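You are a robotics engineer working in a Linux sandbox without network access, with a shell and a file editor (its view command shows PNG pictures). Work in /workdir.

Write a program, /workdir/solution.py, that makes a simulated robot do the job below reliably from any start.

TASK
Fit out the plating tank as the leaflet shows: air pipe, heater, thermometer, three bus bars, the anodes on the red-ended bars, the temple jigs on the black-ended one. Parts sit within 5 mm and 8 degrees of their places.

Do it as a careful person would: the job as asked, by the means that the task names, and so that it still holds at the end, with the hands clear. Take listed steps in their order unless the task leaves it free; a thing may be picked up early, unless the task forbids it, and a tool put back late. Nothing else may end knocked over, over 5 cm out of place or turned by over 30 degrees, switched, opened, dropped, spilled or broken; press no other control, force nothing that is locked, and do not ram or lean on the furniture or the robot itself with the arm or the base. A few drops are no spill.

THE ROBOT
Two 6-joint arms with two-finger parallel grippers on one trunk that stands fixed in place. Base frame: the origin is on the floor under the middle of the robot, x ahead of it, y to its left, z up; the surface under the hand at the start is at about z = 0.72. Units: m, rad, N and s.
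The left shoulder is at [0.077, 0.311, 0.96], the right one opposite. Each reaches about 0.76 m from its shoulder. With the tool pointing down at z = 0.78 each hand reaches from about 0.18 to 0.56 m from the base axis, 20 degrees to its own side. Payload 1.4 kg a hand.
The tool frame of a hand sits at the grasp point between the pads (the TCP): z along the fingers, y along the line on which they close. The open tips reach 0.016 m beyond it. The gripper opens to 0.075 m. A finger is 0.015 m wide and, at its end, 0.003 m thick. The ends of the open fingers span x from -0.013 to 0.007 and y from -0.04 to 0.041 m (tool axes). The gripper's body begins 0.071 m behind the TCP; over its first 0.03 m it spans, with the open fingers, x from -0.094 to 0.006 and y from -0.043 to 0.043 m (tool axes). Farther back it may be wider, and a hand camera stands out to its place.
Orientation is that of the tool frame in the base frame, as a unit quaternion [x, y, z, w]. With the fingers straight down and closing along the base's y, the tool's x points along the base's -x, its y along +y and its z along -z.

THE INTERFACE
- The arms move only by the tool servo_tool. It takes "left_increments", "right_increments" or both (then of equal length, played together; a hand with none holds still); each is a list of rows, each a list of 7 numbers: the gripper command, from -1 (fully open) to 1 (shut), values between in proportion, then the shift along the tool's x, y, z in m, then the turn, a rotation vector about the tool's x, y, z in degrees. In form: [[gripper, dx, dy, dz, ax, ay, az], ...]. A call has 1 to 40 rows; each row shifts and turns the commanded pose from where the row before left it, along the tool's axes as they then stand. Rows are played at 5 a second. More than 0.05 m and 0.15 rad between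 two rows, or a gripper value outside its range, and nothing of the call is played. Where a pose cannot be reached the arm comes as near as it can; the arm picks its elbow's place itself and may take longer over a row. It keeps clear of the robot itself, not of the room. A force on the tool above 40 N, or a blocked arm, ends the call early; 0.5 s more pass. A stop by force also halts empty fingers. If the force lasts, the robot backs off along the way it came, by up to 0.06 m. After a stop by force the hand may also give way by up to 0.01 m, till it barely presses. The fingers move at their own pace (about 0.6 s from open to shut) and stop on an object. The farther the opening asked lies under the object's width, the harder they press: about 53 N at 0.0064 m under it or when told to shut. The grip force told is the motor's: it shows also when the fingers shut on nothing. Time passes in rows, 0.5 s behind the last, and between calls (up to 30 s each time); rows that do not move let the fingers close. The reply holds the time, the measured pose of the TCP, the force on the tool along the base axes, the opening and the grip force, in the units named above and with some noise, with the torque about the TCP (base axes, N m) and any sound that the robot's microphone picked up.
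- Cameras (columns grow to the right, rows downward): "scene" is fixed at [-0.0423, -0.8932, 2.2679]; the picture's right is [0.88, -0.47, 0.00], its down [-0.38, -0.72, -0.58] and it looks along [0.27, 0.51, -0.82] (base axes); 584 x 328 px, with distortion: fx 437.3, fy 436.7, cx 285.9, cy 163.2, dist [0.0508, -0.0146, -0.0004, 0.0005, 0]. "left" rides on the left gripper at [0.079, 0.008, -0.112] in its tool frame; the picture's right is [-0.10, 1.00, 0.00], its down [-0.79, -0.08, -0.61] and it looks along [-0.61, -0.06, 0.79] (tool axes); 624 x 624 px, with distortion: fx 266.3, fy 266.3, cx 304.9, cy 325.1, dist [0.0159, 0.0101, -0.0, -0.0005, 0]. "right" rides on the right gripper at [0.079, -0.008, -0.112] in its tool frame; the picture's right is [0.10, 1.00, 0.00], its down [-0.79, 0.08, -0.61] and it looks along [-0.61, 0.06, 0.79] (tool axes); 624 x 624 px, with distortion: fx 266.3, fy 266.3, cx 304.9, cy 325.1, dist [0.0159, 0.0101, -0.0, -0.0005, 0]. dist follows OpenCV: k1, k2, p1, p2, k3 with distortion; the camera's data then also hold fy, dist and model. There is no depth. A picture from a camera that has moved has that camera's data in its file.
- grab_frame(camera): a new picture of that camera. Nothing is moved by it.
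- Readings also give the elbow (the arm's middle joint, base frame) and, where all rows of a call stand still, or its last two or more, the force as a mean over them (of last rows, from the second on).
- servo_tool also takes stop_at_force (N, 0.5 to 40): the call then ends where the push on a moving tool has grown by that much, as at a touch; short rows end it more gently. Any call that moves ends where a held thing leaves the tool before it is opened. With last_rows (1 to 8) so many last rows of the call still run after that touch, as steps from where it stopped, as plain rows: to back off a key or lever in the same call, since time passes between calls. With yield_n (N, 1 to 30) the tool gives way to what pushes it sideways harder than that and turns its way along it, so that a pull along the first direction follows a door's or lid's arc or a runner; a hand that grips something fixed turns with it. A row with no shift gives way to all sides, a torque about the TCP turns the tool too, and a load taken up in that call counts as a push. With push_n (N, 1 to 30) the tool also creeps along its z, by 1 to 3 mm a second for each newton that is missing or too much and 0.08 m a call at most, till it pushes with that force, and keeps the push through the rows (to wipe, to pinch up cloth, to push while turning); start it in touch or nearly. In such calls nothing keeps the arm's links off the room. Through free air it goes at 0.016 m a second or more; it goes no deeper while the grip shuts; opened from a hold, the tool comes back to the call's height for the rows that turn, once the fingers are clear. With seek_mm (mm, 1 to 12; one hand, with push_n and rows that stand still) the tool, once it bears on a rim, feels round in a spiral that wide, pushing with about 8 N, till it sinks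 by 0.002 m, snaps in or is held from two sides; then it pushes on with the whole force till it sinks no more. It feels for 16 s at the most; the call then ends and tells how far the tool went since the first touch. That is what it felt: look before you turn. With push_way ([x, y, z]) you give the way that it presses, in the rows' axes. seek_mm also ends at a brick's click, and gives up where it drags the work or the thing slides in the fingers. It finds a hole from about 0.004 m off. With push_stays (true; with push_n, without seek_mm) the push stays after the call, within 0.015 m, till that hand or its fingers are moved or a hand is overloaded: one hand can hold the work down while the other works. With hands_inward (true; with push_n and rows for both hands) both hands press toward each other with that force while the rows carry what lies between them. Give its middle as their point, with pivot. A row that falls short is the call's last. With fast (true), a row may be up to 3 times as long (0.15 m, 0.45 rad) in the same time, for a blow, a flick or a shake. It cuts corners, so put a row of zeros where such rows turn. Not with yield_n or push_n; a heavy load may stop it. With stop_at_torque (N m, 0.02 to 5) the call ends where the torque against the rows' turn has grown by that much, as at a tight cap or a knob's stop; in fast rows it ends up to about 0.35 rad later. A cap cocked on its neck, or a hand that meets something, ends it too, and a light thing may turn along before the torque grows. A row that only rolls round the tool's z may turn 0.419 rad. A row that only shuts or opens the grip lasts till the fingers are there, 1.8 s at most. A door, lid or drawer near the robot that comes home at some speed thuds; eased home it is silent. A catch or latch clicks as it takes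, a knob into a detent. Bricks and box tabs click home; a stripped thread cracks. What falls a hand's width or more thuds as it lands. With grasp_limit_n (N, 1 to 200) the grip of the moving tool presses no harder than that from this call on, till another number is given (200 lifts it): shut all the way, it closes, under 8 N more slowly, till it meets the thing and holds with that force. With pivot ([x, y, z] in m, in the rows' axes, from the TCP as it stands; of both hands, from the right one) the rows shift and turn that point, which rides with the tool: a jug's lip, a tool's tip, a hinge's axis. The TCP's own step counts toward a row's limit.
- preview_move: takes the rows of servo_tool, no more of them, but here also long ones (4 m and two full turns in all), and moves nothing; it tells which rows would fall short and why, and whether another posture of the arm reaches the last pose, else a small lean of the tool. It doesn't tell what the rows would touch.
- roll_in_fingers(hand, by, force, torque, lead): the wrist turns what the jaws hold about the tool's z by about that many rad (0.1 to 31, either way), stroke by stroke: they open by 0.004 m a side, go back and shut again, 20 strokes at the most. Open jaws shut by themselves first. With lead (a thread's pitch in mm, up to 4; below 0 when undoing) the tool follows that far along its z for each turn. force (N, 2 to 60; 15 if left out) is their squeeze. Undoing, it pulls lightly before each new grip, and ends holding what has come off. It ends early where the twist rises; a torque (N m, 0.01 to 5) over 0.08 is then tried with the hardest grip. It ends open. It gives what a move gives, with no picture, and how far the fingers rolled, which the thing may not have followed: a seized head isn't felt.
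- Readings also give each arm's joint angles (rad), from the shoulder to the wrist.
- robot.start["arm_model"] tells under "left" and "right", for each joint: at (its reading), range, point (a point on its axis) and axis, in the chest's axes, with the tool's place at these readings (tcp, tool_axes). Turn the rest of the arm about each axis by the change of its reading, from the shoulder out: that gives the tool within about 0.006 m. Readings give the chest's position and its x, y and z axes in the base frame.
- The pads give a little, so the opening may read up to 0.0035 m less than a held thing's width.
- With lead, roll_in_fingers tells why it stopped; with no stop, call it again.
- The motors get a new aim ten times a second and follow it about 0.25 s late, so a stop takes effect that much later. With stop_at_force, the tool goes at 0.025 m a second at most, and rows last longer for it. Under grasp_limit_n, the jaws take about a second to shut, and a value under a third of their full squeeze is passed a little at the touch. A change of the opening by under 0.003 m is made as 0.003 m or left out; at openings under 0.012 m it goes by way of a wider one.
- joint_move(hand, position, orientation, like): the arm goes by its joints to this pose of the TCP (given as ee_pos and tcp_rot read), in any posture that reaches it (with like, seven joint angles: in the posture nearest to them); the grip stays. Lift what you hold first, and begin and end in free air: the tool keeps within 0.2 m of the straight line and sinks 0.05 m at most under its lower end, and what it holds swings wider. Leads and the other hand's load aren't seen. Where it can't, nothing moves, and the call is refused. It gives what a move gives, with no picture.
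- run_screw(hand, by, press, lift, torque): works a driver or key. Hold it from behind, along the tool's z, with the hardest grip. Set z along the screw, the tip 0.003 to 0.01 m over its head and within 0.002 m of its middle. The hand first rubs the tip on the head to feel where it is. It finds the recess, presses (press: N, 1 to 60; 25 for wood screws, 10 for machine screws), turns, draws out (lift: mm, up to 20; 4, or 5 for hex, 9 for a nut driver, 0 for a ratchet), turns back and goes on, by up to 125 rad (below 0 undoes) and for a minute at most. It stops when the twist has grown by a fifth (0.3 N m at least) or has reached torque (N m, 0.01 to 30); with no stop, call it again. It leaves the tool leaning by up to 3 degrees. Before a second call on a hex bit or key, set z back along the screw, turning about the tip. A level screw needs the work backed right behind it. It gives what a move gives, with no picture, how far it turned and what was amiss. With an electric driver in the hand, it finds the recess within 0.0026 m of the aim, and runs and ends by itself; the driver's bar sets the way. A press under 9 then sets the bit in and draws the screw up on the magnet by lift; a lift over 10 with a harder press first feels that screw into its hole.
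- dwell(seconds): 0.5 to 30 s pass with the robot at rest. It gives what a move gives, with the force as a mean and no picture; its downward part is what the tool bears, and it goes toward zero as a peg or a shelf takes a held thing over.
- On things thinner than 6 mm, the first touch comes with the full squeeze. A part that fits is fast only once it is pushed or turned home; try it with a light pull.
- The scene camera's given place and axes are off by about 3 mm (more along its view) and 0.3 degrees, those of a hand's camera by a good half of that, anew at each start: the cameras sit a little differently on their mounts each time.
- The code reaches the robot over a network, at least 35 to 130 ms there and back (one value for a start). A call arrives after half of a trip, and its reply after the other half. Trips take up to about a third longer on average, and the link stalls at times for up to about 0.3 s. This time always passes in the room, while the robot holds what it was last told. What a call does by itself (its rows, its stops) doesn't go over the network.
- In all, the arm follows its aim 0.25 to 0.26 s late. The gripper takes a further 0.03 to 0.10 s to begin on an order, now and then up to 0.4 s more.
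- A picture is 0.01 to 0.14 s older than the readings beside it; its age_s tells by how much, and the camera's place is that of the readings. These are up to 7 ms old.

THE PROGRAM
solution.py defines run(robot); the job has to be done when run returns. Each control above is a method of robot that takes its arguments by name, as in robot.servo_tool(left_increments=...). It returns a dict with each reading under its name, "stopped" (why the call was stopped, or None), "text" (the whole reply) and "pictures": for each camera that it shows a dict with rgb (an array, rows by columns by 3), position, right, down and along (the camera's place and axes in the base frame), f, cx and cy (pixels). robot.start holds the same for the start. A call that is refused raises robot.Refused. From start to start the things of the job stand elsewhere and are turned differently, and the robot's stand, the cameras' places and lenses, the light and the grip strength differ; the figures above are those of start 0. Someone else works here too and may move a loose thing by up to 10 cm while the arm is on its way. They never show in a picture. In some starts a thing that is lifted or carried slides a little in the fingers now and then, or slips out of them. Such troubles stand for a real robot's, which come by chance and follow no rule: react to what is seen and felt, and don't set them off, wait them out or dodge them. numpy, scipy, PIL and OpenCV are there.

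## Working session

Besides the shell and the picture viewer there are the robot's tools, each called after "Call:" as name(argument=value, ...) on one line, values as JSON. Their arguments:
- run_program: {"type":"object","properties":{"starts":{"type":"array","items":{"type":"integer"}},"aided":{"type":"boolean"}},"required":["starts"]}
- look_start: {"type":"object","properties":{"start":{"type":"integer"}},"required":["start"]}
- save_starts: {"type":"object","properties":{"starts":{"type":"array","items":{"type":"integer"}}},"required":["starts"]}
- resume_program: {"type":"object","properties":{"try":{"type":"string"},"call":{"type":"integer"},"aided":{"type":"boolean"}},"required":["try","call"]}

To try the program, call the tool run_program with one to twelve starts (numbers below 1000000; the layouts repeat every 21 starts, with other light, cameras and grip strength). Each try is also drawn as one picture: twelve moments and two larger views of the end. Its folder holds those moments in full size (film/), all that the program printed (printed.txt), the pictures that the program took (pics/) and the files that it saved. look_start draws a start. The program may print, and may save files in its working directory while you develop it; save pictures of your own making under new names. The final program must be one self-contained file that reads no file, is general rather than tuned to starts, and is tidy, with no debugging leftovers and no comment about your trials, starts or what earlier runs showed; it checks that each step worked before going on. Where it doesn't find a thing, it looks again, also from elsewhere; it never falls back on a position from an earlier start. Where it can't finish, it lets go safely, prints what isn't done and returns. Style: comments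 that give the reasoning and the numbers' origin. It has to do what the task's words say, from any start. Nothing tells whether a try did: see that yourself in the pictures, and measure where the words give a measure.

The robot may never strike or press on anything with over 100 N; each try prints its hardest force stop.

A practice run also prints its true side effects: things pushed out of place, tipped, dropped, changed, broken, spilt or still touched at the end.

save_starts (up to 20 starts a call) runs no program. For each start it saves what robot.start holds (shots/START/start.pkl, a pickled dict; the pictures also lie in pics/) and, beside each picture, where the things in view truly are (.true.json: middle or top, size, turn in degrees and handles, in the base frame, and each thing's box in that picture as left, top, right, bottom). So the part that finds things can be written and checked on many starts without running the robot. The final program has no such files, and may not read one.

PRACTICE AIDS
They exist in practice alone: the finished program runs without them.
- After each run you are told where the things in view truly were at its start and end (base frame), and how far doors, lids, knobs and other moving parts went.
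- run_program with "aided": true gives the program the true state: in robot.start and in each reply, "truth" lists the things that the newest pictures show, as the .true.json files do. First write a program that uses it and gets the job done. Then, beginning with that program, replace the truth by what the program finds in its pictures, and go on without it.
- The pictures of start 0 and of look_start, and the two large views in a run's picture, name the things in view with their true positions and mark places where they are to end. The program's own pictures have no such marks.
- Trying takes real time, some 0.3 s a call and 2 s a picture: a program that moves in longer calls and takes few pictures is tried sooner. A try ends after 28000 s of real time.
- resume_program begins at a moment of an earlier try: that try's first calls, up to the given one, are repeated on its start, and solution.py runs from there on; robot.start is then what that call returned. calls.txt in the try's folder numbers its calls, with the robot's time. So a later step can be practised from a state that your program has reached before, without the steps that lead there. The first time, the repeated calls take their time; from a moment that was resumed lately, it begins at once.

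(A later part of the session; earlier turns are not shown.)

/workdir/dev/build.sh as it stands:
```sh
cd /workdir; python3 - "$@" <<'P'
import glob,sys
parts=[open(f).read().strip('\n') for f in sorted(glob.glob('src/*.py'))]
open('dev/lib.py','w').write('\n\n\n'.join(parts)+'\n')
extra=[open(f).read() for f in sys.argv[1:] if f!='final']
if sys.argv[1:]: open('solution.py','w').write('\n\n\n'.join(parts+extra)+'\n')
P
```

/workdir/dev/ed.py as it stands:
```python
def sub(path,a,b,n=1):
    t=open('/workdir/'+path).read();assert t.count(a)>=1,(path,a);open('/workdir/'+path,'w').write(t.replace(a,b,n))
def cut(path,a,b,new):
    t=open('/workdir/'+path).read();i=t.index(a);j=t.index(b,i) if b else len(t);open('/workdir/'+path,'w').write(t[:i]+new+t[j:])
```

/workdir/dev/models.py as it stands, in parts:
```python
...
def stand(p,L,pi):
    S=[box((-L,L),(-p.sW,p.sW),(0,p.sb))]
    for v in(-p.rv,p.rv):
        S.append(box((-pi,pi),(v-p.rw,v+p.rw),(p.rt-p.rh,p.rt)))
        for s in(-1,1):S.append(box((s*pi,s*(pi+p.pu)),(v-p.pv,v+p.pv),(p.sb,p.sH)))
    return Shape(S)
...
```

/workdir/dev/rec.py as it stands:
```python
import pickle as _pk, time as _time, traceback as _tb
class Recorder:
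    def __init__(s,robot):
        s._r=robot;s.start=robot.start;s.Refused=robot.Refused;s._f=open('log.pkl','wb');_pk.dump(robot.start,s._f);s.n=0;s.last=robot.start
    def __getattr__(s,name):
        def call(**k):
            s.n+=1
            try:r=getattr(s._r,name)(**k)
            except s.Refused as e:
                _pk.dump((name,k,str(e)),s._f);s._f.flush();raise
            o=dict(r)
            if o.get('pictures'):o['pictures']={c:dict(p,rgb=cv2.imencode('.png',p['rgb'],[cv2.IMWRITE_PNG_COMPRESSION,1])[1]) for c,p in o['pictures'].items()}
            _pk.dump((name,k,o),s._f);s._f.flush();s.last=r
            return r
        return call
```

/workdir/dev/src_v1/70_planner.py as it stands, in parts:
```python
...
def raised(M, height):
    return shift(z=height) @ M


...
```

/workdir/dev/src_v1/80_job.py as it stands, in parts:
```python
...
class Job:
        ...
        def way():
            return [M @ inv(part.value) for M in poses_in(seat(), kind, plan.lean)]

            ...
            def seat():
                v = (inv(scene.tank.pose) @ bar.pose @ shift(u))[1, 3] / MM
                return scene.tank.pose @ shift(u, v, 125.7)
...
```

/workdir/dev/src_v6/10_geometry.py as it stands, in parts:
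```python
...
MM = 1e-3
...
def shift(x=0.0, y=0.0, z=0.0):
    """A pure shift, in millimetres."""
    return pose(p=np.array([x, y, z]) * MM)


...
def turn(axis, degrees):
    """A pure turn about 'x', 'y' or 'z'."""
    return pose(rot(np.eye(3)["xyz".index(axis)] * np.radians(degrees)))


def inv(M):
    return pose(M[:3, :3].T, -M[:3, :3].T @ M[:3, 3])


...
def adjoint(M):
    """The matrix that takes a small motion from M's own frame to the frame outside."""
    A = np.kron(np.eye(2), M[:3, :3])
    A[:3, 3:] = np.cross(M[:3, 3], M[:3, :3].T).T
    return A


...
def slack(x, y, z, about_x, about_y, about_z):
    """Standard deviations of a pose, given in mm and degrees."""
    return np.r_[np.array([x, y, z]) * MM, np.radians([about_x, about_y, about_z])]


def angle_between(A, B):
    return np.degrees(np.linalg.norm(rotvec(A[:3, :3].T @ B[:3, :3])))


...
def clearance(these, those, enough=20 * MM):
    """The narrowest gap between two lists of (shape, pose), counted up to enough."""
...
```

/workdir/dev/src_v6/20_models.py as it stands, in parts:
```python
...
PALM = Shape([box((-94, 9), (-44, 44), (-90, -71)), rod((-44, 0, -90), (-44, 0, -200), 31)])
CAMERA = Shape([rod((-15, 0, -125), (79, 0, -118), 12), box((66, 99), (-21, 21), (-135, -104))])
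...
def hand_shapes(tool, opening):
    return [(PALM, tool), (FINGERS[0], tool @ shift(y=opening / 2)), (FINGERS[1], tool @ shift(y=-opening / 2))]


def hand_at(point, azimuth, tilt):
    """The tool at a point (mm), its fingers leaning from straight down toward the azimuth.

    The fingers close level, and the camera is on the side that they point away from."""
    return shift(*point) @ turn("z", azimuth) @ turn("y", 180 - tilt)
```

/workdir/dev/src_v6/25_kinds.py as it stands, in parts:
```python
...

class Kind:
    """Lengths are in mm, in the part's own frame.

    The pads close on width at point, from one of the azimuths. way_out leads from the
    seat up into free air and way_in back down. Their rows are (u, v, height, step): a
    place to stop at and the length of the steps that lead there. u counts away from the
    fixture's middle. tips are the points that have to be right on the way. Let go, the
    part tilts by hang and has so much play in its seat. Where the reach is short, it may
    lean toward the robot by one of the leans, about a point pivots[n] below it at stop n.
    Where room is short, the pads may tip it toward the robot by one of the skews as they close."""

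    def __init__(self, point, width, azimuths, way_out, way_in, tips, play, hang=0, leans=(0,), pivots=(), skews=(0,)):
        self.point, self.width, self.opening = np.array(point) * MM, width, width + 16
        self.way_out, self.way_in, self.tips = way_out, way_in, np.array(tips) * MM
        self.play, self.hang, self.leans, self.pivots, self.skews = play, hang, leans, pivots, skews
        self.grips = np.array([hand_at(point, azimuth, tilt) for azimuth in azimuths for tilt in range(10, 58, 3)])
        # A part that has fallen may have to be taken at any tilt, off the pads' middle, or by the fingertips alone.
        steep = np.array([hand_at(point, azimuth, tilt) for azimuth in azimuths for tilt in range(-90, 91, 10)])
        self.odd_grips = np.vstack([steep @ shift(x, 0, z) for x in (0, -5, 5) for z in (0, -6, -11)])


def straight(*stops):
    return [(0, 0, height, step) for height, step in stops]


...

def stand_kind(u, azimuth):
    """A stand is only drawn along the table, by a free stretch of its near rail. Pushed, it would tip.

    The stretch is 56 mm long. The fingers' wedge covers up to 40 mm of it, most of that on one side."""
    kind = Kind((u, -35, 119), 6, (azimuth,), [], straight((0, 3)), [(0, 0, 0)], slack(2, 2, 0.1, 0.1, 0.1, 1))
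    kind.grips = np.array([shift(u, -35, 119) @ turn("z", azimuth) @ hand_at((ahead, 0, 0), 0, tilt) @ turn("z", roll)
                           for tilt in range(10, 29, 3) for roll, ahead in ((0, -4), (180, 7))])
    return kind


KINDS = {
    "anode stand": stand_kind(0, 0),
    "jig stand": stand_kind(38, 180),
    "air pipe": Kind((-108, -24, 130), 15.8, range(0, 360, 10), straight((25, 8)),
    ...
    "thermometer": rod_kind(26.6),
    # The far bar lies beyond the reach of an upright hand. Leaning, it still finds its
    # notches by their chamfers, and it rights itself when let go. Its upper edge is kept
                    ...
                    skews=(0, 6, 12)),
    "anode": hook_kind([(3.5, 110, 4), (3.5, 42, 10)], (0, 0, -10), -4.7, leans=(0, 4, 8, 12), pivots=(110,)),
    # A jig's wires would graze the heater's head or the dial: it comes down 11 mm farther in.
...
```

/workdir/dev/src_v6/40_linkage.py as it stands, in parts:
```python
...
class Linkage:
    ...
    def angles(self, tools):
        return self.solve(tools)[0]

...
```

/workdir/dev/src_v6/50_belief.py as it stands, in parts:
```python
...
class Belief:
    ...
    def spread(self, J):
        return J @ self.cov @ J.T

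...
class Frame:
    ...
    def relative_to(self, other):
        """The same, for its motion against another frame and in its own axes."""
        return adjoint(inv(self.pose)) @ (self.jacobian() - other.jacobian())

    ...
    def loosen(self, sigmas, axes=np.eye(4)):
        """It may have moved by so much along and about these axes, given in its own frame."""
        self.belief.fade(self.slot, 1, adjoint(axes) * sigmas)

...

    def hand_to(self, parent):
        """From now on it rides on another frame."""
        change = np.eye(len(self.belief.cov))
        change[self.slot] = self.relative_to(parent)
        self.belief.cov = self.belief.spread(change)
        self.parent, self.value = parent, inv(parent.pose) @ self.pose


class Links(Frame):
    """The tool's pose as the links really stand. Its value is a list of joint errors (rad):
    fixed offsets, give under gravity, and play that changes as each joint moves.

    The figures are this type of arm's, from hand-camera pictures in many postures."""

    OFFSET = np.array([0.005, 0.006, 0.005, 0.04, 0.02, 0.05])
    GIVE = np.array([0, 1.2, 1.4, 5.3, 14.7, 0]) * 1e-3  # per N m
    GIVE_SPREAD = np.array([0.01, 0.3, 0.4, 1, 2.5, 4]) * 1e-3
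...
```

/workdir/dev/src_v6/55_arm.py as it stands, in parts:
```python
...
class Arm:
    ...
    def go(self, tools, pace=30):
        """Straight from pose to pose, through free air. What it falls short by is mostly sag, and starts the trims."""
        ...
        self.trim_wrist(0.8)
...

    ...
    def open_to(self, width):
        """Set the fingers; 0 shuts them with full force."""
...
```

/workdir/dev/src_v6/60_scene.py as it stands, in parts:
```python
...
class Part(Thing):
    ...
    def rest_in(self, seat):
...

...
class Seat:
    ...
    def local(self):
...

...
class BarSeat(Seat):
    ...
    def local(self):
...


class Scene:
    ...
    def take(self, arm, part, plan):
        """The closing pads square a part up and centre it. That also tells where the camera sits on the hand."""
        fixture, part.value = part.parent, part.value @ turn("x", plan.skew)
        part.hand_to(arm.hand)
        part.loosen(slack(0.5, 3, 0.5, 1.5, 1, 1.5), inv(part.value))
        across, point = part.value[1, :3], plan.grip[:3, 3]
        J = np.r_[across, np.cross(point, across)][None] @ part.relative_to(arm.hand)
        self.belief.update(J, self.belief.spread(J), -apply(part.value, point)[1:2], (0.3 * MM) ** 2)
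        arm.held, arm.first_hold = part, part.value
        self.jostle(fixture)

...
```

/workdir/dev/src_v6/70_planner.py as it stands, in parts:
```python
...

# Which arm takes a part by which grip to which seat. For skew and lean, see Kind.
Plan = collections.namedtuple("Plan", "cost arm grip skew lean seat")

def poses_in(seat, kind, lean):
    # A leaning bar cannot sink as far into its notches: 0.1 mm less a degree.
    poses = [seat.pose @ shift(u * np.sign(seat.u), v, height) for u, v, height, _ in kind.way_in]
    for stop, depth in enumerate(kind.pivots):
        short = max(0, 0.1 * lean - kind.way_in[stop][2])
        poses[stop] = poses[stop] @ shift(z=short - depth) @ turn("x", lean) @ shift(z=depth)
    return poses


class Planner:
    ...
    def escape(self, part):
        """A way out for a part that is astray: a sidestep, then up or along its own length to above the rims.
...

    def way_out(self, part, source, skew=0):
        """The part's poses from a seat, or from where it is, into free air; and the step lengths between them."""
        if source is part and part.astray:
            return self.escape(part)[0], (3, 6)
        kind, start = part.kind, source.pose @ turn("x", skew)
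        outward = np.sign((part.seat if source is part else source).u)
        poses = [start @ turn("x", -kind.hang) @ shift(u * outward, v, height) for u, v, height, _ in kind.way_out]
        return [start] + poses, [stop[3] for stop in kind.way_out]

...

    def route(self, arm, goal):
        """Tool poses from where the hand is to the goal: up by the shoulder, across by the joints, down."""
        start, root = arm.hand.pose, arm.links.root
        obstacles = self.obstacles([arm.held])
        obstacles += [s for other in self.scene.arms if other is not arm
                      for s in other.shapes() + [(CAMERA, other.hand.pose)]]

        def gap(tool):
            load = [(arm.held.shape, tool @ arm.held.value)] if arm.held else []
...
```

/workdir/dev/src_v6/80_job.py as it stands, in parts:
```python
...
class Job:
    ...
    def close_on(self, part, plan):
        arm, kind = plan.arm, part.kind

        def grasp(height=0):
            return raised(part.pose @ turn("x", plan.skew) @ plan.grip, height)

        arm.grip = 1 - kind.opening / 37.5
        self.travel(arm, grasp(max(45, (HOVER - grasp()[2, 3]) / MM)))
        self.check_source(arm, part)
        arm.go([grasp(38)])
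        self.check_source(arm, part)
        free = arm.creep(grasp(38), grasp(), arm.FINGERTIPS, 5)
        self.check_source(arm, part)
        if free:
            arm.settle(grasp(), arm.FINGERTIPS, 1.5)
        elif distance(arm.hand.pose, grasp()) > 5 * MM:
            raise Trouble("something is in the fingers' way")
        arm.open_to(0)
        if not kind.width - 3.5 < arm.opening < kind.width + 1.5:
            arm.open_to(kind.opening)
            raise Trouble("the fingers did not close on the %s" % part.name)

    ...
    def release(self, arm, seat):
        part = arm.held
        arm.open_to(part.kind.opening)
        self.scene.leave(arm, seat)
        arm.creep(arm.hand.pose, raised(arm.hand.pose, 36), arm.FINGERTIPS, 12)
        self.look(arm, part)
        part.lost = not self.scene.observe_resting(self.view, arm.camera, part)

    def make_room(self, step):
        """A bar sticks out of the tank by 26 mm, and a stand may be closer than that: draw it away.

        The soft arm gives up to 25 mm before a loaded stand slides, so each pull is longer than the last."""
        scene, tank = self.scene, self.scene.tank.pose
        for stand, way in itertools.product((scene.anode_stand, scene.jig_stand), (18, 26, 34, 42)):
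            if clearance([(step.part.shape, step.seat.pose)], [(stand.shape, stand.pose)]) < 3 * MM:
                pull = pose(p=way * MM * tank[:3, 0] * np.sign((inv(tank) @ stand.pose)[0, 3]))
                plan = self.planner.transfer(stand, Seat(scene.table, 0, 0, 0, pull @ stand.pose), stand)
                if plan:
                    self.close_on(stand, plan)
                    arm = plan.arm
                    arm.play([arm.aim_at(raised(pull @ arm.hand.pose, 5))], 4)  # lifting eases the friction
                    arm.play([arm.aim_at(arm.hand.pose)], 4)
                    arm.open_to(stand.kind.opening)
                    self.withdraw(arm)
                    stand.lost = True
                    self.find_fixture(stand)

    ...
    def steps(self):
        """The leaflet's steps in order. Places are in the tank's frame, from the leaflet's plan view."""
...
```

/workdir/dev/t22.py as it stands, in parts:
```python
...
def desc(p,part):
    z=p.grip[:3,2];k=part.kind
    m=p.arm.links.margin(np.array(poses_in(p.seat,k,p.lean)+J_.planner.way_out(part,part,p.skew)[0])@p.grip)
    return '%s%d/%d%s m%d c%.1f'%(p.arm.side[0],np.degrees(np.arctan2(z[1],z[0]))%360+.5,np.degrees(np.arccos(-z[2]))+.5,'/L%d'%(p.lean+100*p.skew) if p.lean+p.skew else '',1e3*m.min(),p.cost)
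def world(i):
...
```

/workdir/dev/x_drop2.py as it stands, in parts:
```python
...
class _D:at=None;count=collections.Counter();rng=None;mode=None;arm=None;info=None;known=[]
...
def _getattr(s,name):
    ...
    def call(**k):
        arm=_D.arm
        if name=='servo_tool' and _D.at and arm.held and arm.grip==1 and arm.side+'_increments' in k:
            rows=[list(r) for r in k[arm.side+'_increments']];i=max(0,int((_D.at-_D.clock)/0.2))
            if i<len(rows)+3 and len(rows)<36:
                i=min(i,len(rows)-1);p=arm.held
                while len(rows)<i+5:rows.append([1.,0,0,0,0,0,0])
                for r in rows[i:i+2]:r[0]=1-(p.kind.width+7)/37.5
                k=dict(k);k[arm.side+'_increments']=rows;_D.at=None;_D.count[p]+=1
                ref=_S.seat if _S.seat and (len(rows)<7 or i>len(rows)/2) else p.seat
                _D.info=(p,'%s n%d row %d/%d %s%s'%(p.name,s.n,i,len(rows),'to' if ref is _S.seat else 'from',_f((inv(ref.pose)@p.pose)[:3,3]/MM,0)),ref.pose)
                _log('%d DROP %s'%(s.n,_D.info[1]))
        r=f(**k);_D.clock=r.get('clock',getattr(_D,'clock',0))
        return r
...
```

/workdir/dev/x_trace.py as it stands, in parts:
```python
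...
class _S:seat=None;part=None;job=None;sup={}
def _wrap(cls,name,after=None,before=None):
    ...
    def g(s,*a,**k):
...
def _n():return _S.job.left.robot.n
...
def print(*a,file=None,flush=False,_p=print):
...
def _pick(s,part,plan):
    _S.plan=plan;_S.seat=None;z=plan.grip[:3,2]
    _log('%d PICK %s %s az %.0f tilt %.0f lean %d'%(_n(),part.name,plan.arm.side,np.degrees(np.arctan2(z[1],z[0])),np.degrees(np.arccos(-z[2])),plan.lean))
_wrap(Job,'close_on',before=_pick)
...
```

```bash
cd /workdir && python3 - <<'E'
import sys;sys.path.insert(0,'dev')
from ed import *
K='src/25_kinds.py'
cut(K,'class Kind:','def straight','''JAW_ROOM = 16  # mm by which the open fingers are wider than what they take

# Ways to take a part: tool poses in its frame, the width that the pads meet at each, and
# the turns that the part may make as they close.
Holds = collections.namedtuple("Holds", "grips widths skews")


class Kind:
    """Lengths are in mm, in the part's own frame.

    The pads close on width at point, from one of the azimuths. way_out leads from the
    seat up into free air and way_in back down. Their rows are (u, v, height, step): a
    place to stop at and the length of the steps that lead there. u counts away from the
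    fixture's middle. tips are the points that have to be right on the way. Let go, the
    part tilts by hang and has so much play in its seat. Where the reach is short, it may
    lean toward the robot by one of the leans, about a point pivots[n] below it at stop n."""

    def __init__(self, point, width, azimuths, way_out, way_in, tips, play, hang=0, leans=(0,), pivots=()):
        self.point, self.width, self.tips = np.array(point) * MM, width, np.array(tips) * MM
        self.way_out, self.way_in = way_out, way_in
        self.play, self.hang, self.leans, self.pivots = play, hang, leans, pivots
        usual = [hand_at(point, azimuth, tilt) for azimuth in azimuths for tilt in range(10, 58, 3)]
        # A part that has fallen may have to be taken at any tilt, off the pads' middle, or by the fingertips alone.
        odd = [hand_at(point, azimuth, tilt) @ shift(x, 0, z) for x in (0, -5, 5) for z in (0, -6, -11)
               for azimuth in azimuths for tilt in range(-90, 91, 10)]
        self.holds, self.odd_holds = (Holds(grips, [width] * len(grips), [np.eye(4)]) for grips in (usual, odd))


''')
cut(K,'def stand_kind(u, azimuth):','KINDS = {','''def bar_kind():
    """The far bar lies beyond the reach of an upright hand. Leaning, it still finds its
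    notches by their chamfers, and it rights itself when let go. Its upper edge is kept
    clear of the dial and the heater's head first, its lower edge over the notches later."""
    kind = Kind((0, 0, 6), 5.8, (0, 180), straight((12, 4), (45, 12)),
                straight((45, 3), (24, 5), (16, 3), (9, 3), (0, 2.5)), [(-129, 0, -8), (129, 0, -8)],
                slack(2, 0.7, 0.3, 0.6, 0.1, 0.3), leans=range(-28, 35, 2), pivots=(-3, -2, 2, 7, 7.7))
    kind.holds.skews.extend([turn("x", 6), turn("x", 12)])  # where the tank is too close for an upright hand
    # A bar that has rolled over is taken by its edges or corner to corner, and stood up by a
    # hand that leans toward the robot. Its ends are alike, so it may be turned end for end.
    kind.odd_holds.skews.append(turn("z", 180))
    for roll, azimuth, tilt, z in itertools.product(range(50, 91, 10), (0, 180), (0, 15, 30), (0, -4, -8)):
        kind.odd_holds.grips.append(turn("x", roll) @ hand_at((0, 0, 0), azimuth, tilt) @ shift(z=z))
        kind.odd_holds.widths.append(15.4 * np.sin(np.radians(roll)) + 5.8 * np.cos(np.radians(roll)))
    return kind


def stand_kind(u, azimuth):
    """A stand is only drawn along the table, by a free stretch of its near rail. Pushed, it would tip."""
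    return Kind((u, -35, 119), 6, (azimuth,), [], straight((0, 3)), [(0, 0, 0)], slack(2, 2, 0.1, 0.1, 0.1, 1))


''')
sub(K,'stand_kind(0, 0)','stand_kind(-4, 0)')
sub(K,'stand_kind(38, 180)','stand_kind(42, 180)')
cut(K,'    # The far bar lies beyond','    "anode": hook_kind','    "bus bar": bar_kind(),\n')
P='src/70_planner.py'
sub(P,'''# Which arm takes a part by which grip to which seat. For skew and lean, see Kind.
Plan = collections.namedtuple("Plan", "cost arm grip skew lean seat")''','''# Which arm takes a part by which of its Holds to which seat, and how far it leans there.
Plan = collections.namedtuple("Plan", "cost arm grip width skew lean seat")''')
sub(P,'0.1 * lean - kind','0.1 * abs(lean) - kind')
cut(P,'    def way_out(self','    def route(','''    def way_out(self, part, source, skew=np.eye(4)):
        """The part's poses from a seat, or from where it is, into free air; and the step lengths between them."""
        if source is part and part.astray:
            return [M @ skew for M in self.escape(part)[0]], (3, 6)
        kind, start = part.kind, source.pose @ skew
        outward = np.sign((part.seat if source is part else source).u)
        poses = [start @ turn("x", -kind.hang) @ shift(u * outward, v, height) for u, v, height, _ in kind.way_out]
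        return [start] + poses, [stop[3] for stop in kind.way_out]

    def transfer(self, part, seat, source=None):
        """The best plan to take the part to the seat, or None. The source is as for way_out; with none it is in a hand."""
        kind, arms, options = part.kind, self.scene.arms, []
        grips, widths, skews = kind.holds
        if source is None:
            arms = [arm for arm in arms if arm.held is part]
            grips, widths, skews = [inv(part.value)], [arms[0].opening], [np.eye(4)]
        elif source is part and part.astray:
            if not self.escape(part)[1]:
                return None
            grips, widths, skews = kind.odd_holds
        grips, ways = np.array(grips), [self.way_out(part, source, skew)[0] if source else [] for skew in skews]
        # Prefer a hand that is near upright and has the part in the middle of its pads, ...
        oddness = (np.abs(np.degrees(np.arccos(-grips[:, 2, 2])) - 25) / 10
                   + np.linalg.norm(grips[:, :3, 3] - kind.point, axis=1) / (4 * MM))
        for arm, (k, skew), lean in itertools.product(arms, enumerate(skews), kind.leans):
            tools = np.array(ways[k] + poses_in(seat, kind, lean))[:, None] @ grips
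            margin = arm.links.margin(tools).min(0)
            wrist_yaw = np.degrees(np.abs(arm.linkage.angles(tools)[..., 4])).max(0)
            tipping = np.degrees(np.arccos(skew[2, 2])) + abs(lean)
            # ... straight on its arm and well inside its range.
            costs = oddness + wrist_yaw / 30 + tipping / 5 + ((0.035 - margin).clip(0) / 0.012) ** 2
            options += [(Plan(costs[i], arm, grips[i], widths[i], skew, lean, seat), i, k, tools[-1, i])
                        for i in np.flatnonzero(margin > (6 * MM if source else 2 * MM))]
        obstacles, best = self.obstacles([part]), None

        def gap(tool, width):
            """The fingertips should keep 4 mm from things, the rest of the hand 12 mm."""
            return min(3 * clearance(hand_shapes(tool, width + JAW_ROOM)[1:], obstacles, 4 * MM),
                       clearance([(PALM, tool), (CAMERA, tool)], obstacles, 12 * MM))

        @functools.cache
        def gap_at_source(i, k):
            least = 12 * MM
            for height in (0, 30, 60, 100) if source else ():  # the hand comes straight down
                least = least > 0 and min(least, gap(raised(ways[k][0] @ grips[i], height), widths[i]))
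            return least

        for plan, i, k, seated in sorted(options, key=lambda option: option[0].cost):
            if best and plan.cost > best.cost:
                break
            least = gap_at_source(i, k) > 0 and min(gap_at_source(i, k), gap(seated, plan.width))
            plan = plan._replace(cost=plan.cost + (12 * MM - least) / (2 * MM))
            if least > 0 and (not best or plan.cost < best.cost):
                best = plan
        return best

''')
B='src/50_belief.py'
cut(B,'    def hand_to(self, parent):','class Links','''    def hand_to(self, parent, turned=np.eye(4)):
        """From now on it rides on another frame, turned so about its own axes."""
        change = np.eye(len(self.belief.cov))
        change[self.slot] = adjoint(inv(turned)) @ self.relative_to(parent)
        self.belief.cov = self.belief.spread(change)
        self.parent, self.value = parent, inv(parent.pose) @ self.pose @ turned


''')
S='src/60_scene.py'
sub(S,'''        fixture, part.value = part.parent, part.value @ turn("x", plan.skew)
        part.hand_to(arm.hand)
        part.loosen(slack(0.5, 3, 0.5, 1.5, 1, 1.5), inv(part.value))
''','''        fixture, roll = part.parent, 1.5 if plan.width == part.kind.width else 8  # corners give it no square hold
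        part.hand_to(arm.hand, plan.skew)
        part.loosen(slack(0.5, 3, 0.5, roll, 1, 1.5), inv(part.value))
''')
J='src/80_job.py'
sub(J,'''        arm, kind = plan.arm, part.kind

        def grasp(height=0):
            return raised(part.pose @ turn("x", plan.skew) @ plan.grip, height)

        arm.grip = 1 - kind.opening / 37.5
''','''        arm = plan.arm

        def grasp(height=0):
            return raised(part.pose @ plan.skew @ plan.grip, height)

        arm.grip = 1 - (plan.width + JAW_ROOM) / 37.5
''')
sub(J,'''        if not kind.width - 3.5 < arm.opening < kind.width + 1.5:
            arm.open_to(kind.opening)''','''        if not plan.width - 3.5 < arm.opening < plan.width + 1.5:
            arm.open_to(plan.width + JAW_ROOM)''')
sub(J,'arm.open_to(part.kind.opening)','arm.open_to(arm.opening + JAW_ROOM)',2)
sub(J,'arm.open_to(stand.kind.opening)','arm.open_to(plan.width + JAW_ROOM)')
sub('dev/t22.py',"'/L%d'%(p.lean+100*p.skew) if p.lean+p.skew else ''","'/L%d/S%d'%(p.lean,angle_between(p.skew,np.eye(4))+.5) if p.lean or p.skew[1,1]<1 else ''")
sub('dev/x_trace.py',"tilt %.0f lean %d'%(_n(),part.name,plan.arm.side,np.degrees(np.arctan2(z[1],z[0])),np.degrees(np.arccos(-z[2])),plan.lean))","tilt %.0f lean %d w %.1f skew %.0f'%(_n(),part.name,plan.arm.side,np.degrees(np.arctan2(z[1],z[0])),np.degrees(np.arccos(-z[2])),plan.lean,plan.width,angle_between(plan.skew,np.eye(4))))")
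E
bash dev/build.sh
cat > dev/t62.py <<'E'
# plans for rolled bars
import sys;sys.path.insert(0,'dev')
from t22 import *
import t22
for i in map(int,sys.argv[1:]):
  for n in (3,4,5):
    out=[]
    for name,dv,z,roll in (('58 away',3,-1,-58),('58 near',-3,-1,58),('flat far',13,0.8,-90),('flat near',-13,0.8,90),('table',None,-14.4,90)):
        J=world(i);S=J.scene;t22.J_=J;steps=J.steps()
        for s in steps[:n]:s.part.rest_in(s.seat)
        st=steps[n];p=st.part
        if dv is None:dv=-60-p.home.v
        p.value=p.home.local@shift(0,dv,z)@turn('x',roll)
        t0=time.time()
        try:
            pl=J.plan(st);g=pl.grip
            out.append('%s: %s th%d L%d S%d c%.0f %s'%(name,pl.arm.side[0],round(np.degrees(np.arcsin(min(1,abs(g[2,1]))))),pl.lean,angle_between(pl.skew,np.eye(4))+.5,pl.cost,'' if pl.seat is st.seat else 'via'))
        except Trouble:out.append(name+': NONE')
        out[-1]+=' %.0fs'%(time.time()-t0)
    print(i,st.name,' | '.join(out),flush=True)
E
(OMP_NUM_THREADS=1 python3 dev/t62.py 13 7 0 > /tmp/a.txt 2>&1 &  OMP_NUM_THREADS=1 python3 dev/t62.py 3 10 15 > /tmp/b.txt 2>&1; wait); cat /tmp/a.txt /tmp/b.txt
```

```text
13 far red bar 58 away: r th60 L0 S0 c8  4s | 58 near: r th60 L0 S180 c9  3s | flat far: NONE 2s | flat near: NONE 2s | table: NONE 2s
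13 black bar 58 away: r th60 L-2 S0 c10  4s | 58 near: r th50 L0 S180 c7  2s | flat far: NONE 2s | flat near: r th60 L-6 S180 c9  2s | table: NONE 2s
13 near red bar 58 away: r th50 L-24 S0 c10  5s | 58 near: l th0 L4 S0 c8  3s | flat far: NONE 3s | flat near: NONE 3s | table: NONE 2s
7 far red bar 58 away: r th50 L0 S0 c5  4s | 58 near: r th60 L0 S180 c9  2s | flat far: r th80 L-16 S0 c13  3s | flat near: NONE 2s | table: NONE 2s
7 black bar 58 away: r th60 L-2 S0 c10  4s | 58 near: r th50 L-2 S180 c5  2s | flat far: NONE 2s | flat near: r th50 L0 S180 c7  2s | table: NONE 1s
7 near red bar 58 away: r th50 L-24 S0 c9  4s | 58 near: l th0 L0 S0 c6 via 2s | flat far: NONE 3s | flat near: NONE 3s | table: NONE 1s
0 far red bar 58 away: r th60 L0 S0 c6  4s | 58 near: r th60 L0 S180 c10  2s | flat far: r th90 L-24 S0 c17  3s | flat near: NONE 2s | table: NONE 2s
0 black bar 58 away: r th60 L-2 S0 c10  4s | 58 near: r th50 L0 S180 c8  2s | flat far: NONE 1s | flat near: r th60 L-6 S180 c10  2s | table: NONE 1s
0 near red bar 58 away: r th50 L-24 S0 c10  4s | 58 near: r th0 L0 S0 c9 via 3s | flat far: NONE 4s | flat near: NONE 2s | table: NONE 1s
3 far red bar 58 away: r th70 L-2 S0 c11  5s | 58 near: r th60 L0 S180 c12  4s | flat far: NONE 3s | flat near: NONE 3s | table: NONE 3s
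3 black bar 58 away: r th60 L-2 S0 c10  4s | 58 near: l th50 L2 S180 c9  2s | flat far: NONE 2s | flat near: l th50 L8 S180 c11  3s | table: NONE 2s
3 near red bar 58 away: r th50 L-24 S0 c10  4s | 58 near: l th0 L6 S0 c8  3s | flat far: NONE 3s | flat near: NONE 3s | table: NONE 1s
10 far red bar 58 away: r th50 L0 S0 c5  3s | 58 near: r th60 L0 S180 c9  2s | flat far: r th80 L-18 S0 c11  3s | flat near: NONE 2s | table: NONE 2s
10 black bar 58 away: r th60 L-2 S0 c10  4s | 58 near: r th50 L0 S180 c6  2s | flat far: NONE 2s | flat near: r th60 L-6 S180 c8  2s | table: NONE 2s
10 near red bar 58 away: r th50 L-24 S0 c10  4s | 58 near: r th0 L0 S180 c8  2s | flat far: NONE 4s | flat near: NONE 3s | table: NONE 1s
15 far red bar 58 away: r th60 L0 S0 c6  3s | 58 near: r th60 L0 S180 c10  3s | flat far: r th90 L-20 S0 c17  2s | flat near: NONE 2s | table: NONE 2s
15 black bar 58 away: r th60 L-2 S0 c10  4s | 58 near: l th50 L0 S180 c7  2s | flat far: NONE 2s | flat near: l th60 L-6 S180 c10  2s | table: NONE 2s
15 near red bar 58 away: r th50 L-24 S0 c10  4s | 58 near: l th0 L0 S0 c6 via 2s | flat far: NONE 3s | flat near: NONE 3s | table: NONE 1s
```

```bash
cd /workdir && cat > dev/x_bars.py <<'E'
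_MODE={'bus bar':3};_LAST=6
def _take2(sc,r,arm,part,plan):
    if _D.at:_D.at=None;_D.armed=True
_wrap(Scene,'take',_take2)
def _lower(s,plan,passed):
    if getattr(_D,'armed',False):_D.armed=False;_D.at=_D.clock+_D.rng.uniform(0.01,0.6)
_wrap(Job,'lower',before=_lower)
E
sed -i 's/if i<len(rows)+3 and len(rows)<36:/if i<len(rows)+3 and (len(rows)<36 or i<30):/' dev/x_drop2.py
bash dev/build.sh dev/rec.py dev/x_trace.py dev/x_drop2.py dev/x_bars.py dev/x_run.py; rm -rf runs/021_* runs/022_*
```

```text
(no output)
```

Call:
run_program(starts=[97,42,49,52,57,45], aided=true)

```text
start 97: the program ran to its end; ended at 1834 s after 971 calls; force stops 0; side effects: none; picture: runs/030_start97/film.png
truly, at the start (base frame, m): plating tank middle [0.539, -0.075, 0.779], turned -93.0 degrees; air pipe middle [0.385, -0.382, 0.797], turned -82.0 degrees; rod heater middle [0.349, 0.229, 0.799], turned -87.0 degrees; stem thermometer middle [0.352, 0.179, 0.795], turned -87.0 degrees; red-ended bus bar middle [0.373, -0.037, 0.74], turned -95.0 degrees; black-ended bus bar middle [0.343, -0.034, 0.74], turned -95.0 degrees; red-ended bus bar middle [0.403, -0.039, 0.74], turned -95.0 degrees; nickel anode middle [0.502, 0.25, 0.805], turned -69.0 degrees; nickel anode middle [0.529, 0.181, 0.805], turned -69.0 degrees; nickel anode middle [0.567, 0.276, 0.805], turned -69.0 degrees; nickel anode middle [0.594, 0.207, 0.805], turned -69.0 degrees; temple jig middle [0.504, -0.309, 0.805], turned -88.0 degrees; temple jig middle [0.574, -0.308, 0.805], turned -88.0 degrees; heater holder middle [0.351, 0.204, 0.772], turned -87.0 degrees; bar rest middle [0.373, -0.037, 0.729], turned -95.0 degrees; anode stand middle [0.548, 0.228, 0.78],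 turned -69.0 degrees
truly, at the end (base frame, m): plating tank middle [0.539, -0.075, 0.779], turned -93.0 degrees; air pipe middle [0.539, -0.06, 0.805], turned -93.0 degrees; rod heater middle [0.571, 0.034, 0.813], turned -91.0 degrees; stem thermometer middle [0.559, -0.188, 0.809], turned -93.0 degrees; red-ended bus bar middle [0.375, -0.04, 0.74], turned -95.0 degrees; black-ended bus bar middle [0.54, -0.074, 0.838], turned -93.0 degrees; red-ended bus bar middle [0.491, -0.072, 0.838], turned -93.0 degrees; nickel anode middle [0.502, 0.25, 0.805], turned -69.0 degrees; nickel anode middle [0.529, 0.181, 0.805], turned -69.0 degrees; nickel anode middle [0.567, 0.276, 0.805], turned -69.0 degrees; nickel anode middle [0.594, 0.207, 0.805], turned -69.0 degrees; temple jig middle [0.491, -0.328, 0.805], turned -89.0 degrees; temple jig middle [0.561, -0.327, 0.805], turned -89.0 degrees; heater holder middle [0.351, 0.204, 0.772], turned -87.0 degrees; jig stand middle [0.526, -0.328, 0.78], turned -89.0 degrees; anode stand middle [0.548, 0.228, 0.78], turned -69.0 degrees
Not done: far red bar, far right anode, far left anode, near right anode, near left anode, right jig, left jig.
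worst 347.2 mm; moved plati 0/0, heate 0/0, anode 0/0; calls 971

start 42: the program ran to its end; ended at 2454 s after 1120 calls; force stops 0; side effects: none; picture: runs/030_start42/film.png
truly, at the start (base frame, m): plating tank middle [0.54, -0.045, 0.779], turned -92.0 degrees; air pipe middle [0.418, -0.337, 0.797], turned -85.0 degrees; rod heater middle [0.391, 0.276, 0.799], turned -73.0 degrees; stem thermometer middle [0.406, 0.228, 0.795], turned -73.0 degrees; red-ended bus bar middle [0.362, -0.046, 0.74], turned -88.0 degrees; black-ended bus bar middle [0.332, -0.047, 0.74], turned -88.0 degrees; red-ended bus bar middle [0.392, -0.045, 0.74], turned -88.0 degrees; nickel anode middle [0.501, 0.244, 0.805], turned -89.0 degrees; nickel anode middle [0.502, 0.17, 0.805], turned -89.0 degrees; nickel anode middle [0.571, 0.245, 0.805], turned -89.0 degrees; nickel anode middle [0.572, 0.171, 0.805], turned -89.0 degrees; temple jig middle [0.54, -0.376, 0.805], turned -62.0 degrees; temple jig middle [0.602, -0.343, 0.805], turned -62.0 degrees; heater holder middle [0.399, 0.252, 0.772], turned -73.0 degrees; bar rest middle [0.362, -0.046, 0.729], turned -88.0 degrees; anode stand middle [0.536, 0.208, 0.78], turned -89.0 degrees
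truly, at the end (base frame, m): plating tank middle [0.54, -0.045, 0.779], turned -92.0 degrees; air pipe middle [0.539, -0.029, 0.805], turned -93.0 degrees; rod heater middle [0.571, 0.064, 0.813], turned -92.0 degrees; stem thermometer middle [0.563, -0.157, 0.809], turned -93.0 degrees; red-ended bus bar middle [0.37, -0.047, 0.74], turned -88.0 degrees; black-ended bus bar middle [0.34, -0.053, 0.741], turned -87.0 degrees; red-ended bus bar middle [0.394, -0.046, 0.74], turned -88.0 degrees; nickel anode middle [0.501, 0.244, 0.805], turned -89.0 degrees; nickel anode middle [0.502, 0.17, 0.805], turned -89.0 degrees; nickel anode middle [0.571, 0.245, 0.805], turned -89.0 degrees; nickel anode middle [0.572, 0.171, 0.805], turned -89.0 degrees; temple jig middle [0.54, -0.376, 0.805], turned -62.0 degrees; temple jig middle [0.602, -0.343, 0.805], turned -62.0 degrees; heater holder middle [0.399, 0.252, 0.772], turned -73.0 degrees; jig stand middle [0.571, -0.359, 0.78], turned -62.0 degrees; anode stand middle [0.536, 0.208, 0.78], turned -89.0 degrees
Not done: far red bar, black bar, near red bar, far right anode, far left anode, near right anode, near left anode, right jig, left jig.
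worst 361.9 mm; moved plati 0/0, heate 0/0, anode 0/0; calls 1120

start 49: the program ran to its end; ended at 2370 s after 1299 calls; force stops 0; side effects: none; picture: runs/030_start49/film.png
truly, at the start (base frame, m): plating tank middle [0.593, -0.086, 0.779], turned -90.0 degrees; air pipe middle [0.43, -0.398, 0.797], turned -91.0 degrees; rod heater middle [0.394, 0.23, 0.799], turned -104.0 degrees; stem thermometer middle [0.382, 0.181, 0.795], turned -104.0 degrees; red-ended bus bar middle [0.383, -0.06, 0.74], turned -101.0 degrees; black-ended bus bar middle [0.354, -0.054, 0.74], turned -101.0 degrees; red-ended bus bar middle [0.412, -0.066, 0.74], turned -101.0 degrees; nickel anode middle [0.503, 0.203, 0.805], turned -93.0 degrees; nickel anode middle [0.499, 0.129, 0.805], turned -93.0 degrees; nickel anode middle [0.573, 0.2, 0.805], turned -93.0 degrees; nickel anode middle [0.569, 0.126, 0.805], turned -93.0 degrees; temple jig middle [0.511, -0.319, 0.805], turned -89.0 degrees; temple jig middle [0.581, -0.317, 0.805], turned -89.0 degrees; bar rest middle [0.383, -0.06, 0.729], turned -101.0 degrees; jig stand middle [0.546, -0.318, 0.78], turned -89.0 degrees; heater holder middle [0.388, 0.206, 0.772], turned -104.0 degrees
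truly, at the end (base frame, m): plating tank middle [0.593, -0.086, 0.779], turned -90.0 degrees; air pipe middle [0.592, -0.07, 0.805], turned -90.0 degrees; rod heater middle [0.618, 0.024, 0.813], turned -88.0 degrees; stem thermometer middle [0.619, -0.197, 0.809], turned -88.0 degrees; red-ended bus bar middle [0.378, -0.066, 0.74], turned -103.0 degrees; black-ended bus bar middle [0.593, -0.086, 0.838], turned -90.0 degrees; red-ended bus bar middle [0.64, -0.086, 0.838], turned -90.0 degrees; nickel anode middle [0.503, 0.203, 0.805], turned -93.0 degrees; nickel anode middle [0.499, 0.129, 0.805], turned -93.0 degrees; nickel anode middle [0.573, 0.2, 0.805], turned -93.0 degrees; nickel anode middle [0.569, 0.126, 0.805], turned -93.0 degrees; temple jig middle [0.507, -0.335, 0.805], turned -89.0 degrees; temple jig middle [0.577, -0.334, 0.805], turned -89.0 degrees; heater holder middle [0.388, 0.205, 0.772], turned -104.0 degrees; jig stand middle [0.542, -0.334, 0.78], turned -89.0 degrees; anode stand middle [0.536, 0.164, 0.78], turned -93.0 degrees
Not done: near red bar, far right anode, far left anode, near right anode, near left anode, right jig, left jig.
worst 308.5 mm; moved plati 0/0, heate 1/0, jig s 16/0; calls 1299

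start 52: the program ran to its end; ended at 2041 s after 1118 calls; force stops 0; side effects: none; picture: runs/030_start52/film.png
truly, at the start (base frame, m): plating tank middle [0.567, -0.101, 0.779], turned -95.0 degrees; air pipe middle [0.387, -0.423, 0.797], turned -92.0 degrees; rod heater middle [0.407, 0.191, 0.799], turned -86.0 degrees; stem thermometer middle [0.41, 0.142, 0.795], turned -86.0 degrees; red-ended bus bar middle [0.363, -0.074, 0.74], turned -92.0 degrees; black-ended bus bar middle [0.333, -0.073, 0.74], turned -92.0 degrees; red-ended bus bar middle [0.393, -0.075, 0.74], turned -92.0 degrees; nickel anode middle [0.494, 0.223, 0.805], turned -88.0 degrees; nickel anode middle [0.497, 0.149, 0.805], turned -88.0 degrees; nickel anode middle [0.564, 0.226, 0.805], turned -88.0 degrees; nickel anode middle [0.567, 0.152, 0.805], turned -88.0 degrees; temple jig middle [0.532, -0.386, 0.805], turned -72.0 degrees; temple jig middle [0.598, -0.365, 0.805], turned -72.0 degrees; bar rest middle [0.363, -0.074, 0.729], turned -92.0 degrees; heater holder middle [0.408, 0.166, 0.772], turned -86.0 degrees; jig stand middle [0.565, -0.376, 0.78], turned -72.0 degrees
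truly, at the end (base frame, m): plating tank middle [0.567, -0.101, 0.779], turned -95.0 degrees; air pipe middle [0.567, -0.084, 0.805], turned -95.0 degrees; rod heater middle [0.603, 0.007, 0.813], turned -95.0 degrees; stem thermometer middle [0.584, -0.215, 0.809], turned -95.0 degrees; red-ended bus bar middle [0.367, -0.072, 0.74], turned -92.0 degrees; black-ended bus bar middle [0.343, -0.076, 0.741], turned -92.0 degrees; red-ended bus bar middle [0.406, -0.078, 0.741], turned -93.0 degrees; nickel anode middle [0.497, 0.149, 0.805], turned -88.0 degrees; nickel anode middle [0.564, 0.226, 0.805], turned -88.0 degrees; nickel anode middle [0.567, 0.152, 0.805], turned -88.0 degrees; temple jig middle [0.532, -0.386, 0.805], turned -72.0 degrees; temple jig middle [0.598, -0.365, 0.805], turned -72.0 degrees; heater holder middle [0.408, 0.166, 0.772], turned -86.0 degrees; jig stand middle [0.565, -0.376, 0.78], turned -72.0 degrees; anode stand middle [0.53, 0.187, 0.78], turned -88.0 degrees
Not done: far red bar, black bar, near red bar, far right anode, far left anode, near right anode, near left anode, right jig, left jig.
worst 325.0 mm; moved plati 0/0, heate 0/0, jig s 0/0; calls 1118

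start 57: the program ran to its end; ended at 3566 s after 1510 calls; force stops 0; side effects: none; picture: runs/030_start57/film.png
truly, at the start (base frame, m): plating tank middle [0.551, -0.09, 0.779], turned -99.0 degrees; air pipe middle [0.382, -0.385, 0.797], turned -82.0 degrees; rod heater middle [0.429, 0.209, 0.799], turned -93.0 degrees; stem thermometer middle [0.426, 0.159, 0.795], turned -93.0 degrees; red-ended bus bar middle [0.378, -0.064, 0.74], turned -93.0 degrees; black-ended bus bar middle [0.348, -0.062, 0.74], turned -93.0 degrees; red-ended bus bar middle [0.408, -0.066, 0.74], turned -93.0 degrees; nickel anode middle [0.529, 0.211, 0.805], turned -69.0 degrees; nickel anode middle [0.555, 0.141, 0.805], turned -69.0 degrees; nickel anode middle [0.595, 0.235, 0.805], turned -69.0 degrees; nickel anode middle [0.621, 0.166, 0.805], turned -69.0 degrees; temple jig middle [0.491, -0.346, 0.805], turned -82.0 degrees; temple jig middle [0.561, -0.337, 0.805], turned -82.0 degrees; bar rest middle [0.378, -0.064, 0.729], turned -93.0 degrees; jig stand middle [0.526, -0.341, 0.78], turned -82.0 degrees; heater holder middle [0.427, 0.184, 0.772], turned -93.0 degrees
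truly, at the end (base frame, m): plating tank middle [0.556, -0.091, 0.779], turned -100.0 degrees; air pipe middle [0.558, -0.075, 0.805], turned -100.0 degrees; rod heater middle [0.601, 0.013, 0.813], turned -99.0 degrees; stem thermometer middle [0.564, -0.205, 0.809], turned -94.0 degrees; red-ended bus bar middle [0.372, -0.063, 0.74], turned -93.0 degrees; black-ended bus bar middle [0.559, -0.094, 0.841], turned -99.0 degrees; red-ended bus bar middle [0.444, -0.067, 0.726], turned -94.0 degrees; nickel anode middle [0.529, 0.211, 0.805], turned -69.0 degrees; nickel anode middle [0.555, 0.141, 0.805], turned -69.0 degrees; nickel anode middle [0.595, 0.235, 0.805], turned -69.0 degrees; nickel anode middle [0.621, 0.166, 0.805], turned -69.0 degrees; temple jig middle [0.491, -0.346, 0.805], turned -82.0 degrees; temple jig middle [0.561, -0.337, 0.805], turned -82.0 degrees; jig stand middle [0.526, -0.341, 0.78], turned -82.0 degrees; heater holder middle [0.427, 0.184, 0.772], turned -93.0 degrees
Not done: far red bar, black bar, near red bar, far right anode, far left anode, near right anode, near left anode, right jig, left jig.
worst 305.3 mm; moved plati 5/-1, jig s 0/0, heate 0/0; calls 1510

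start 45: the program ran to its end; ended at 1247 s after 605 calls; force stops 0; side effects: none; picture: runs/030_start45/film.png
truly, at the start (base frame, m): plating tank middle [0.543, -0.065, 0.779], turned -96.0 degrees; air pipe middle [0.363, -0.406, 0.797], turned -94.0 degrees; rod heater middle [0.397, 0.26, 0.799], turned -78.0 degrees; stem thermometer middle [0.408, 0.211, 0.795], turned -78.0 degrees; red-ended bus bar middle [0.383, -0.074, 0.74], turned -90.0 degrees; black-ended bus bar middle [0.353, -0.074, 0.74], turned -90.0 degrees; red-ended bus bar middle [0.413, -0.074, 0.74], turned -90.0 degrees; nickel anode middle [0.553, 0.256, 0.805], turned -126.0 degrees; nickel anode middle [0.509, 0.196, 0.805], turned -126.0 degrees; nickel anode middle [0.61, 0.215, 0.805], turned -126.0 degrees; nickel anode middle [0.566, 0.155, 0.805], turned -126.0 degrees; temple jig middle [0.485, -0.297, 0.805], turned -94.0 degrees; temple jig middle [0.555, -0.302, 0.805], turned -94.0 degrees; bar rest middle [0.383, -0.074, 0.729], turned -90.0 degrees; heater holder middle [0.402, 0.235, 0.772], turned -78.0 degrees; jig stand middle [0.521, -0.3, 0.78], turned -94.0 degrees
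truly, at the end (base frame, m): plating tank middle [0.543, -0.065, 0.779], turned -96.0 degrees; air pipe middle [0.544, -0.049, 0.805], turned -96.0 degrees; rod heater middle [0.581, 0.042, 0.813], turned -95.0 degrees; stem thermometer middle [0.558, -0.179, 0.809], turned -96.0 degrees; red-ended bus bar middle [0.384, -0.074, 0.74], turned -90.0 degrees; black-ended bus bar middle [0.357, -0.074, 0.74], turned -91.0 degrees; red-ended bus bar middle [0.416, -0.074, 0.741], turned -90.0 degrees; nickel anode middle [0.553, 0.256, 0.805], turned -126.0 degrees; nickel anode middle [0.509, 0.196, 0.805], turned -126.0 degrees; nickel anode middle [0.61, 0.215, 0.805], turned -126.0 degrees; nickel anode middle [0.566, 0.155, 0.805], turned -126.0 degrees; temple jig middle [0.475, -0.315, 0.805], turned -95.0 degrees; temple jig middle [0.545, -0.321, 0.805], turned -95.0 degrees; heater holder middle [0.402, 0.235, 0.772], turned -78.0 degrees; jig stand middle [0.51, -0.319, 0.78], turned -95.0 degrees; anode stand middle [0.559, 0.206, 0.78], turned -126.0 degrees
Not done: far red bar, black bar, near red bar, far right anode, far left anode, near right anode, near left anode, right jig, left jig.
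worst 316.1 mm; moved plati 0/0, heate 0/0, jig s 22/-1; calls 605
```

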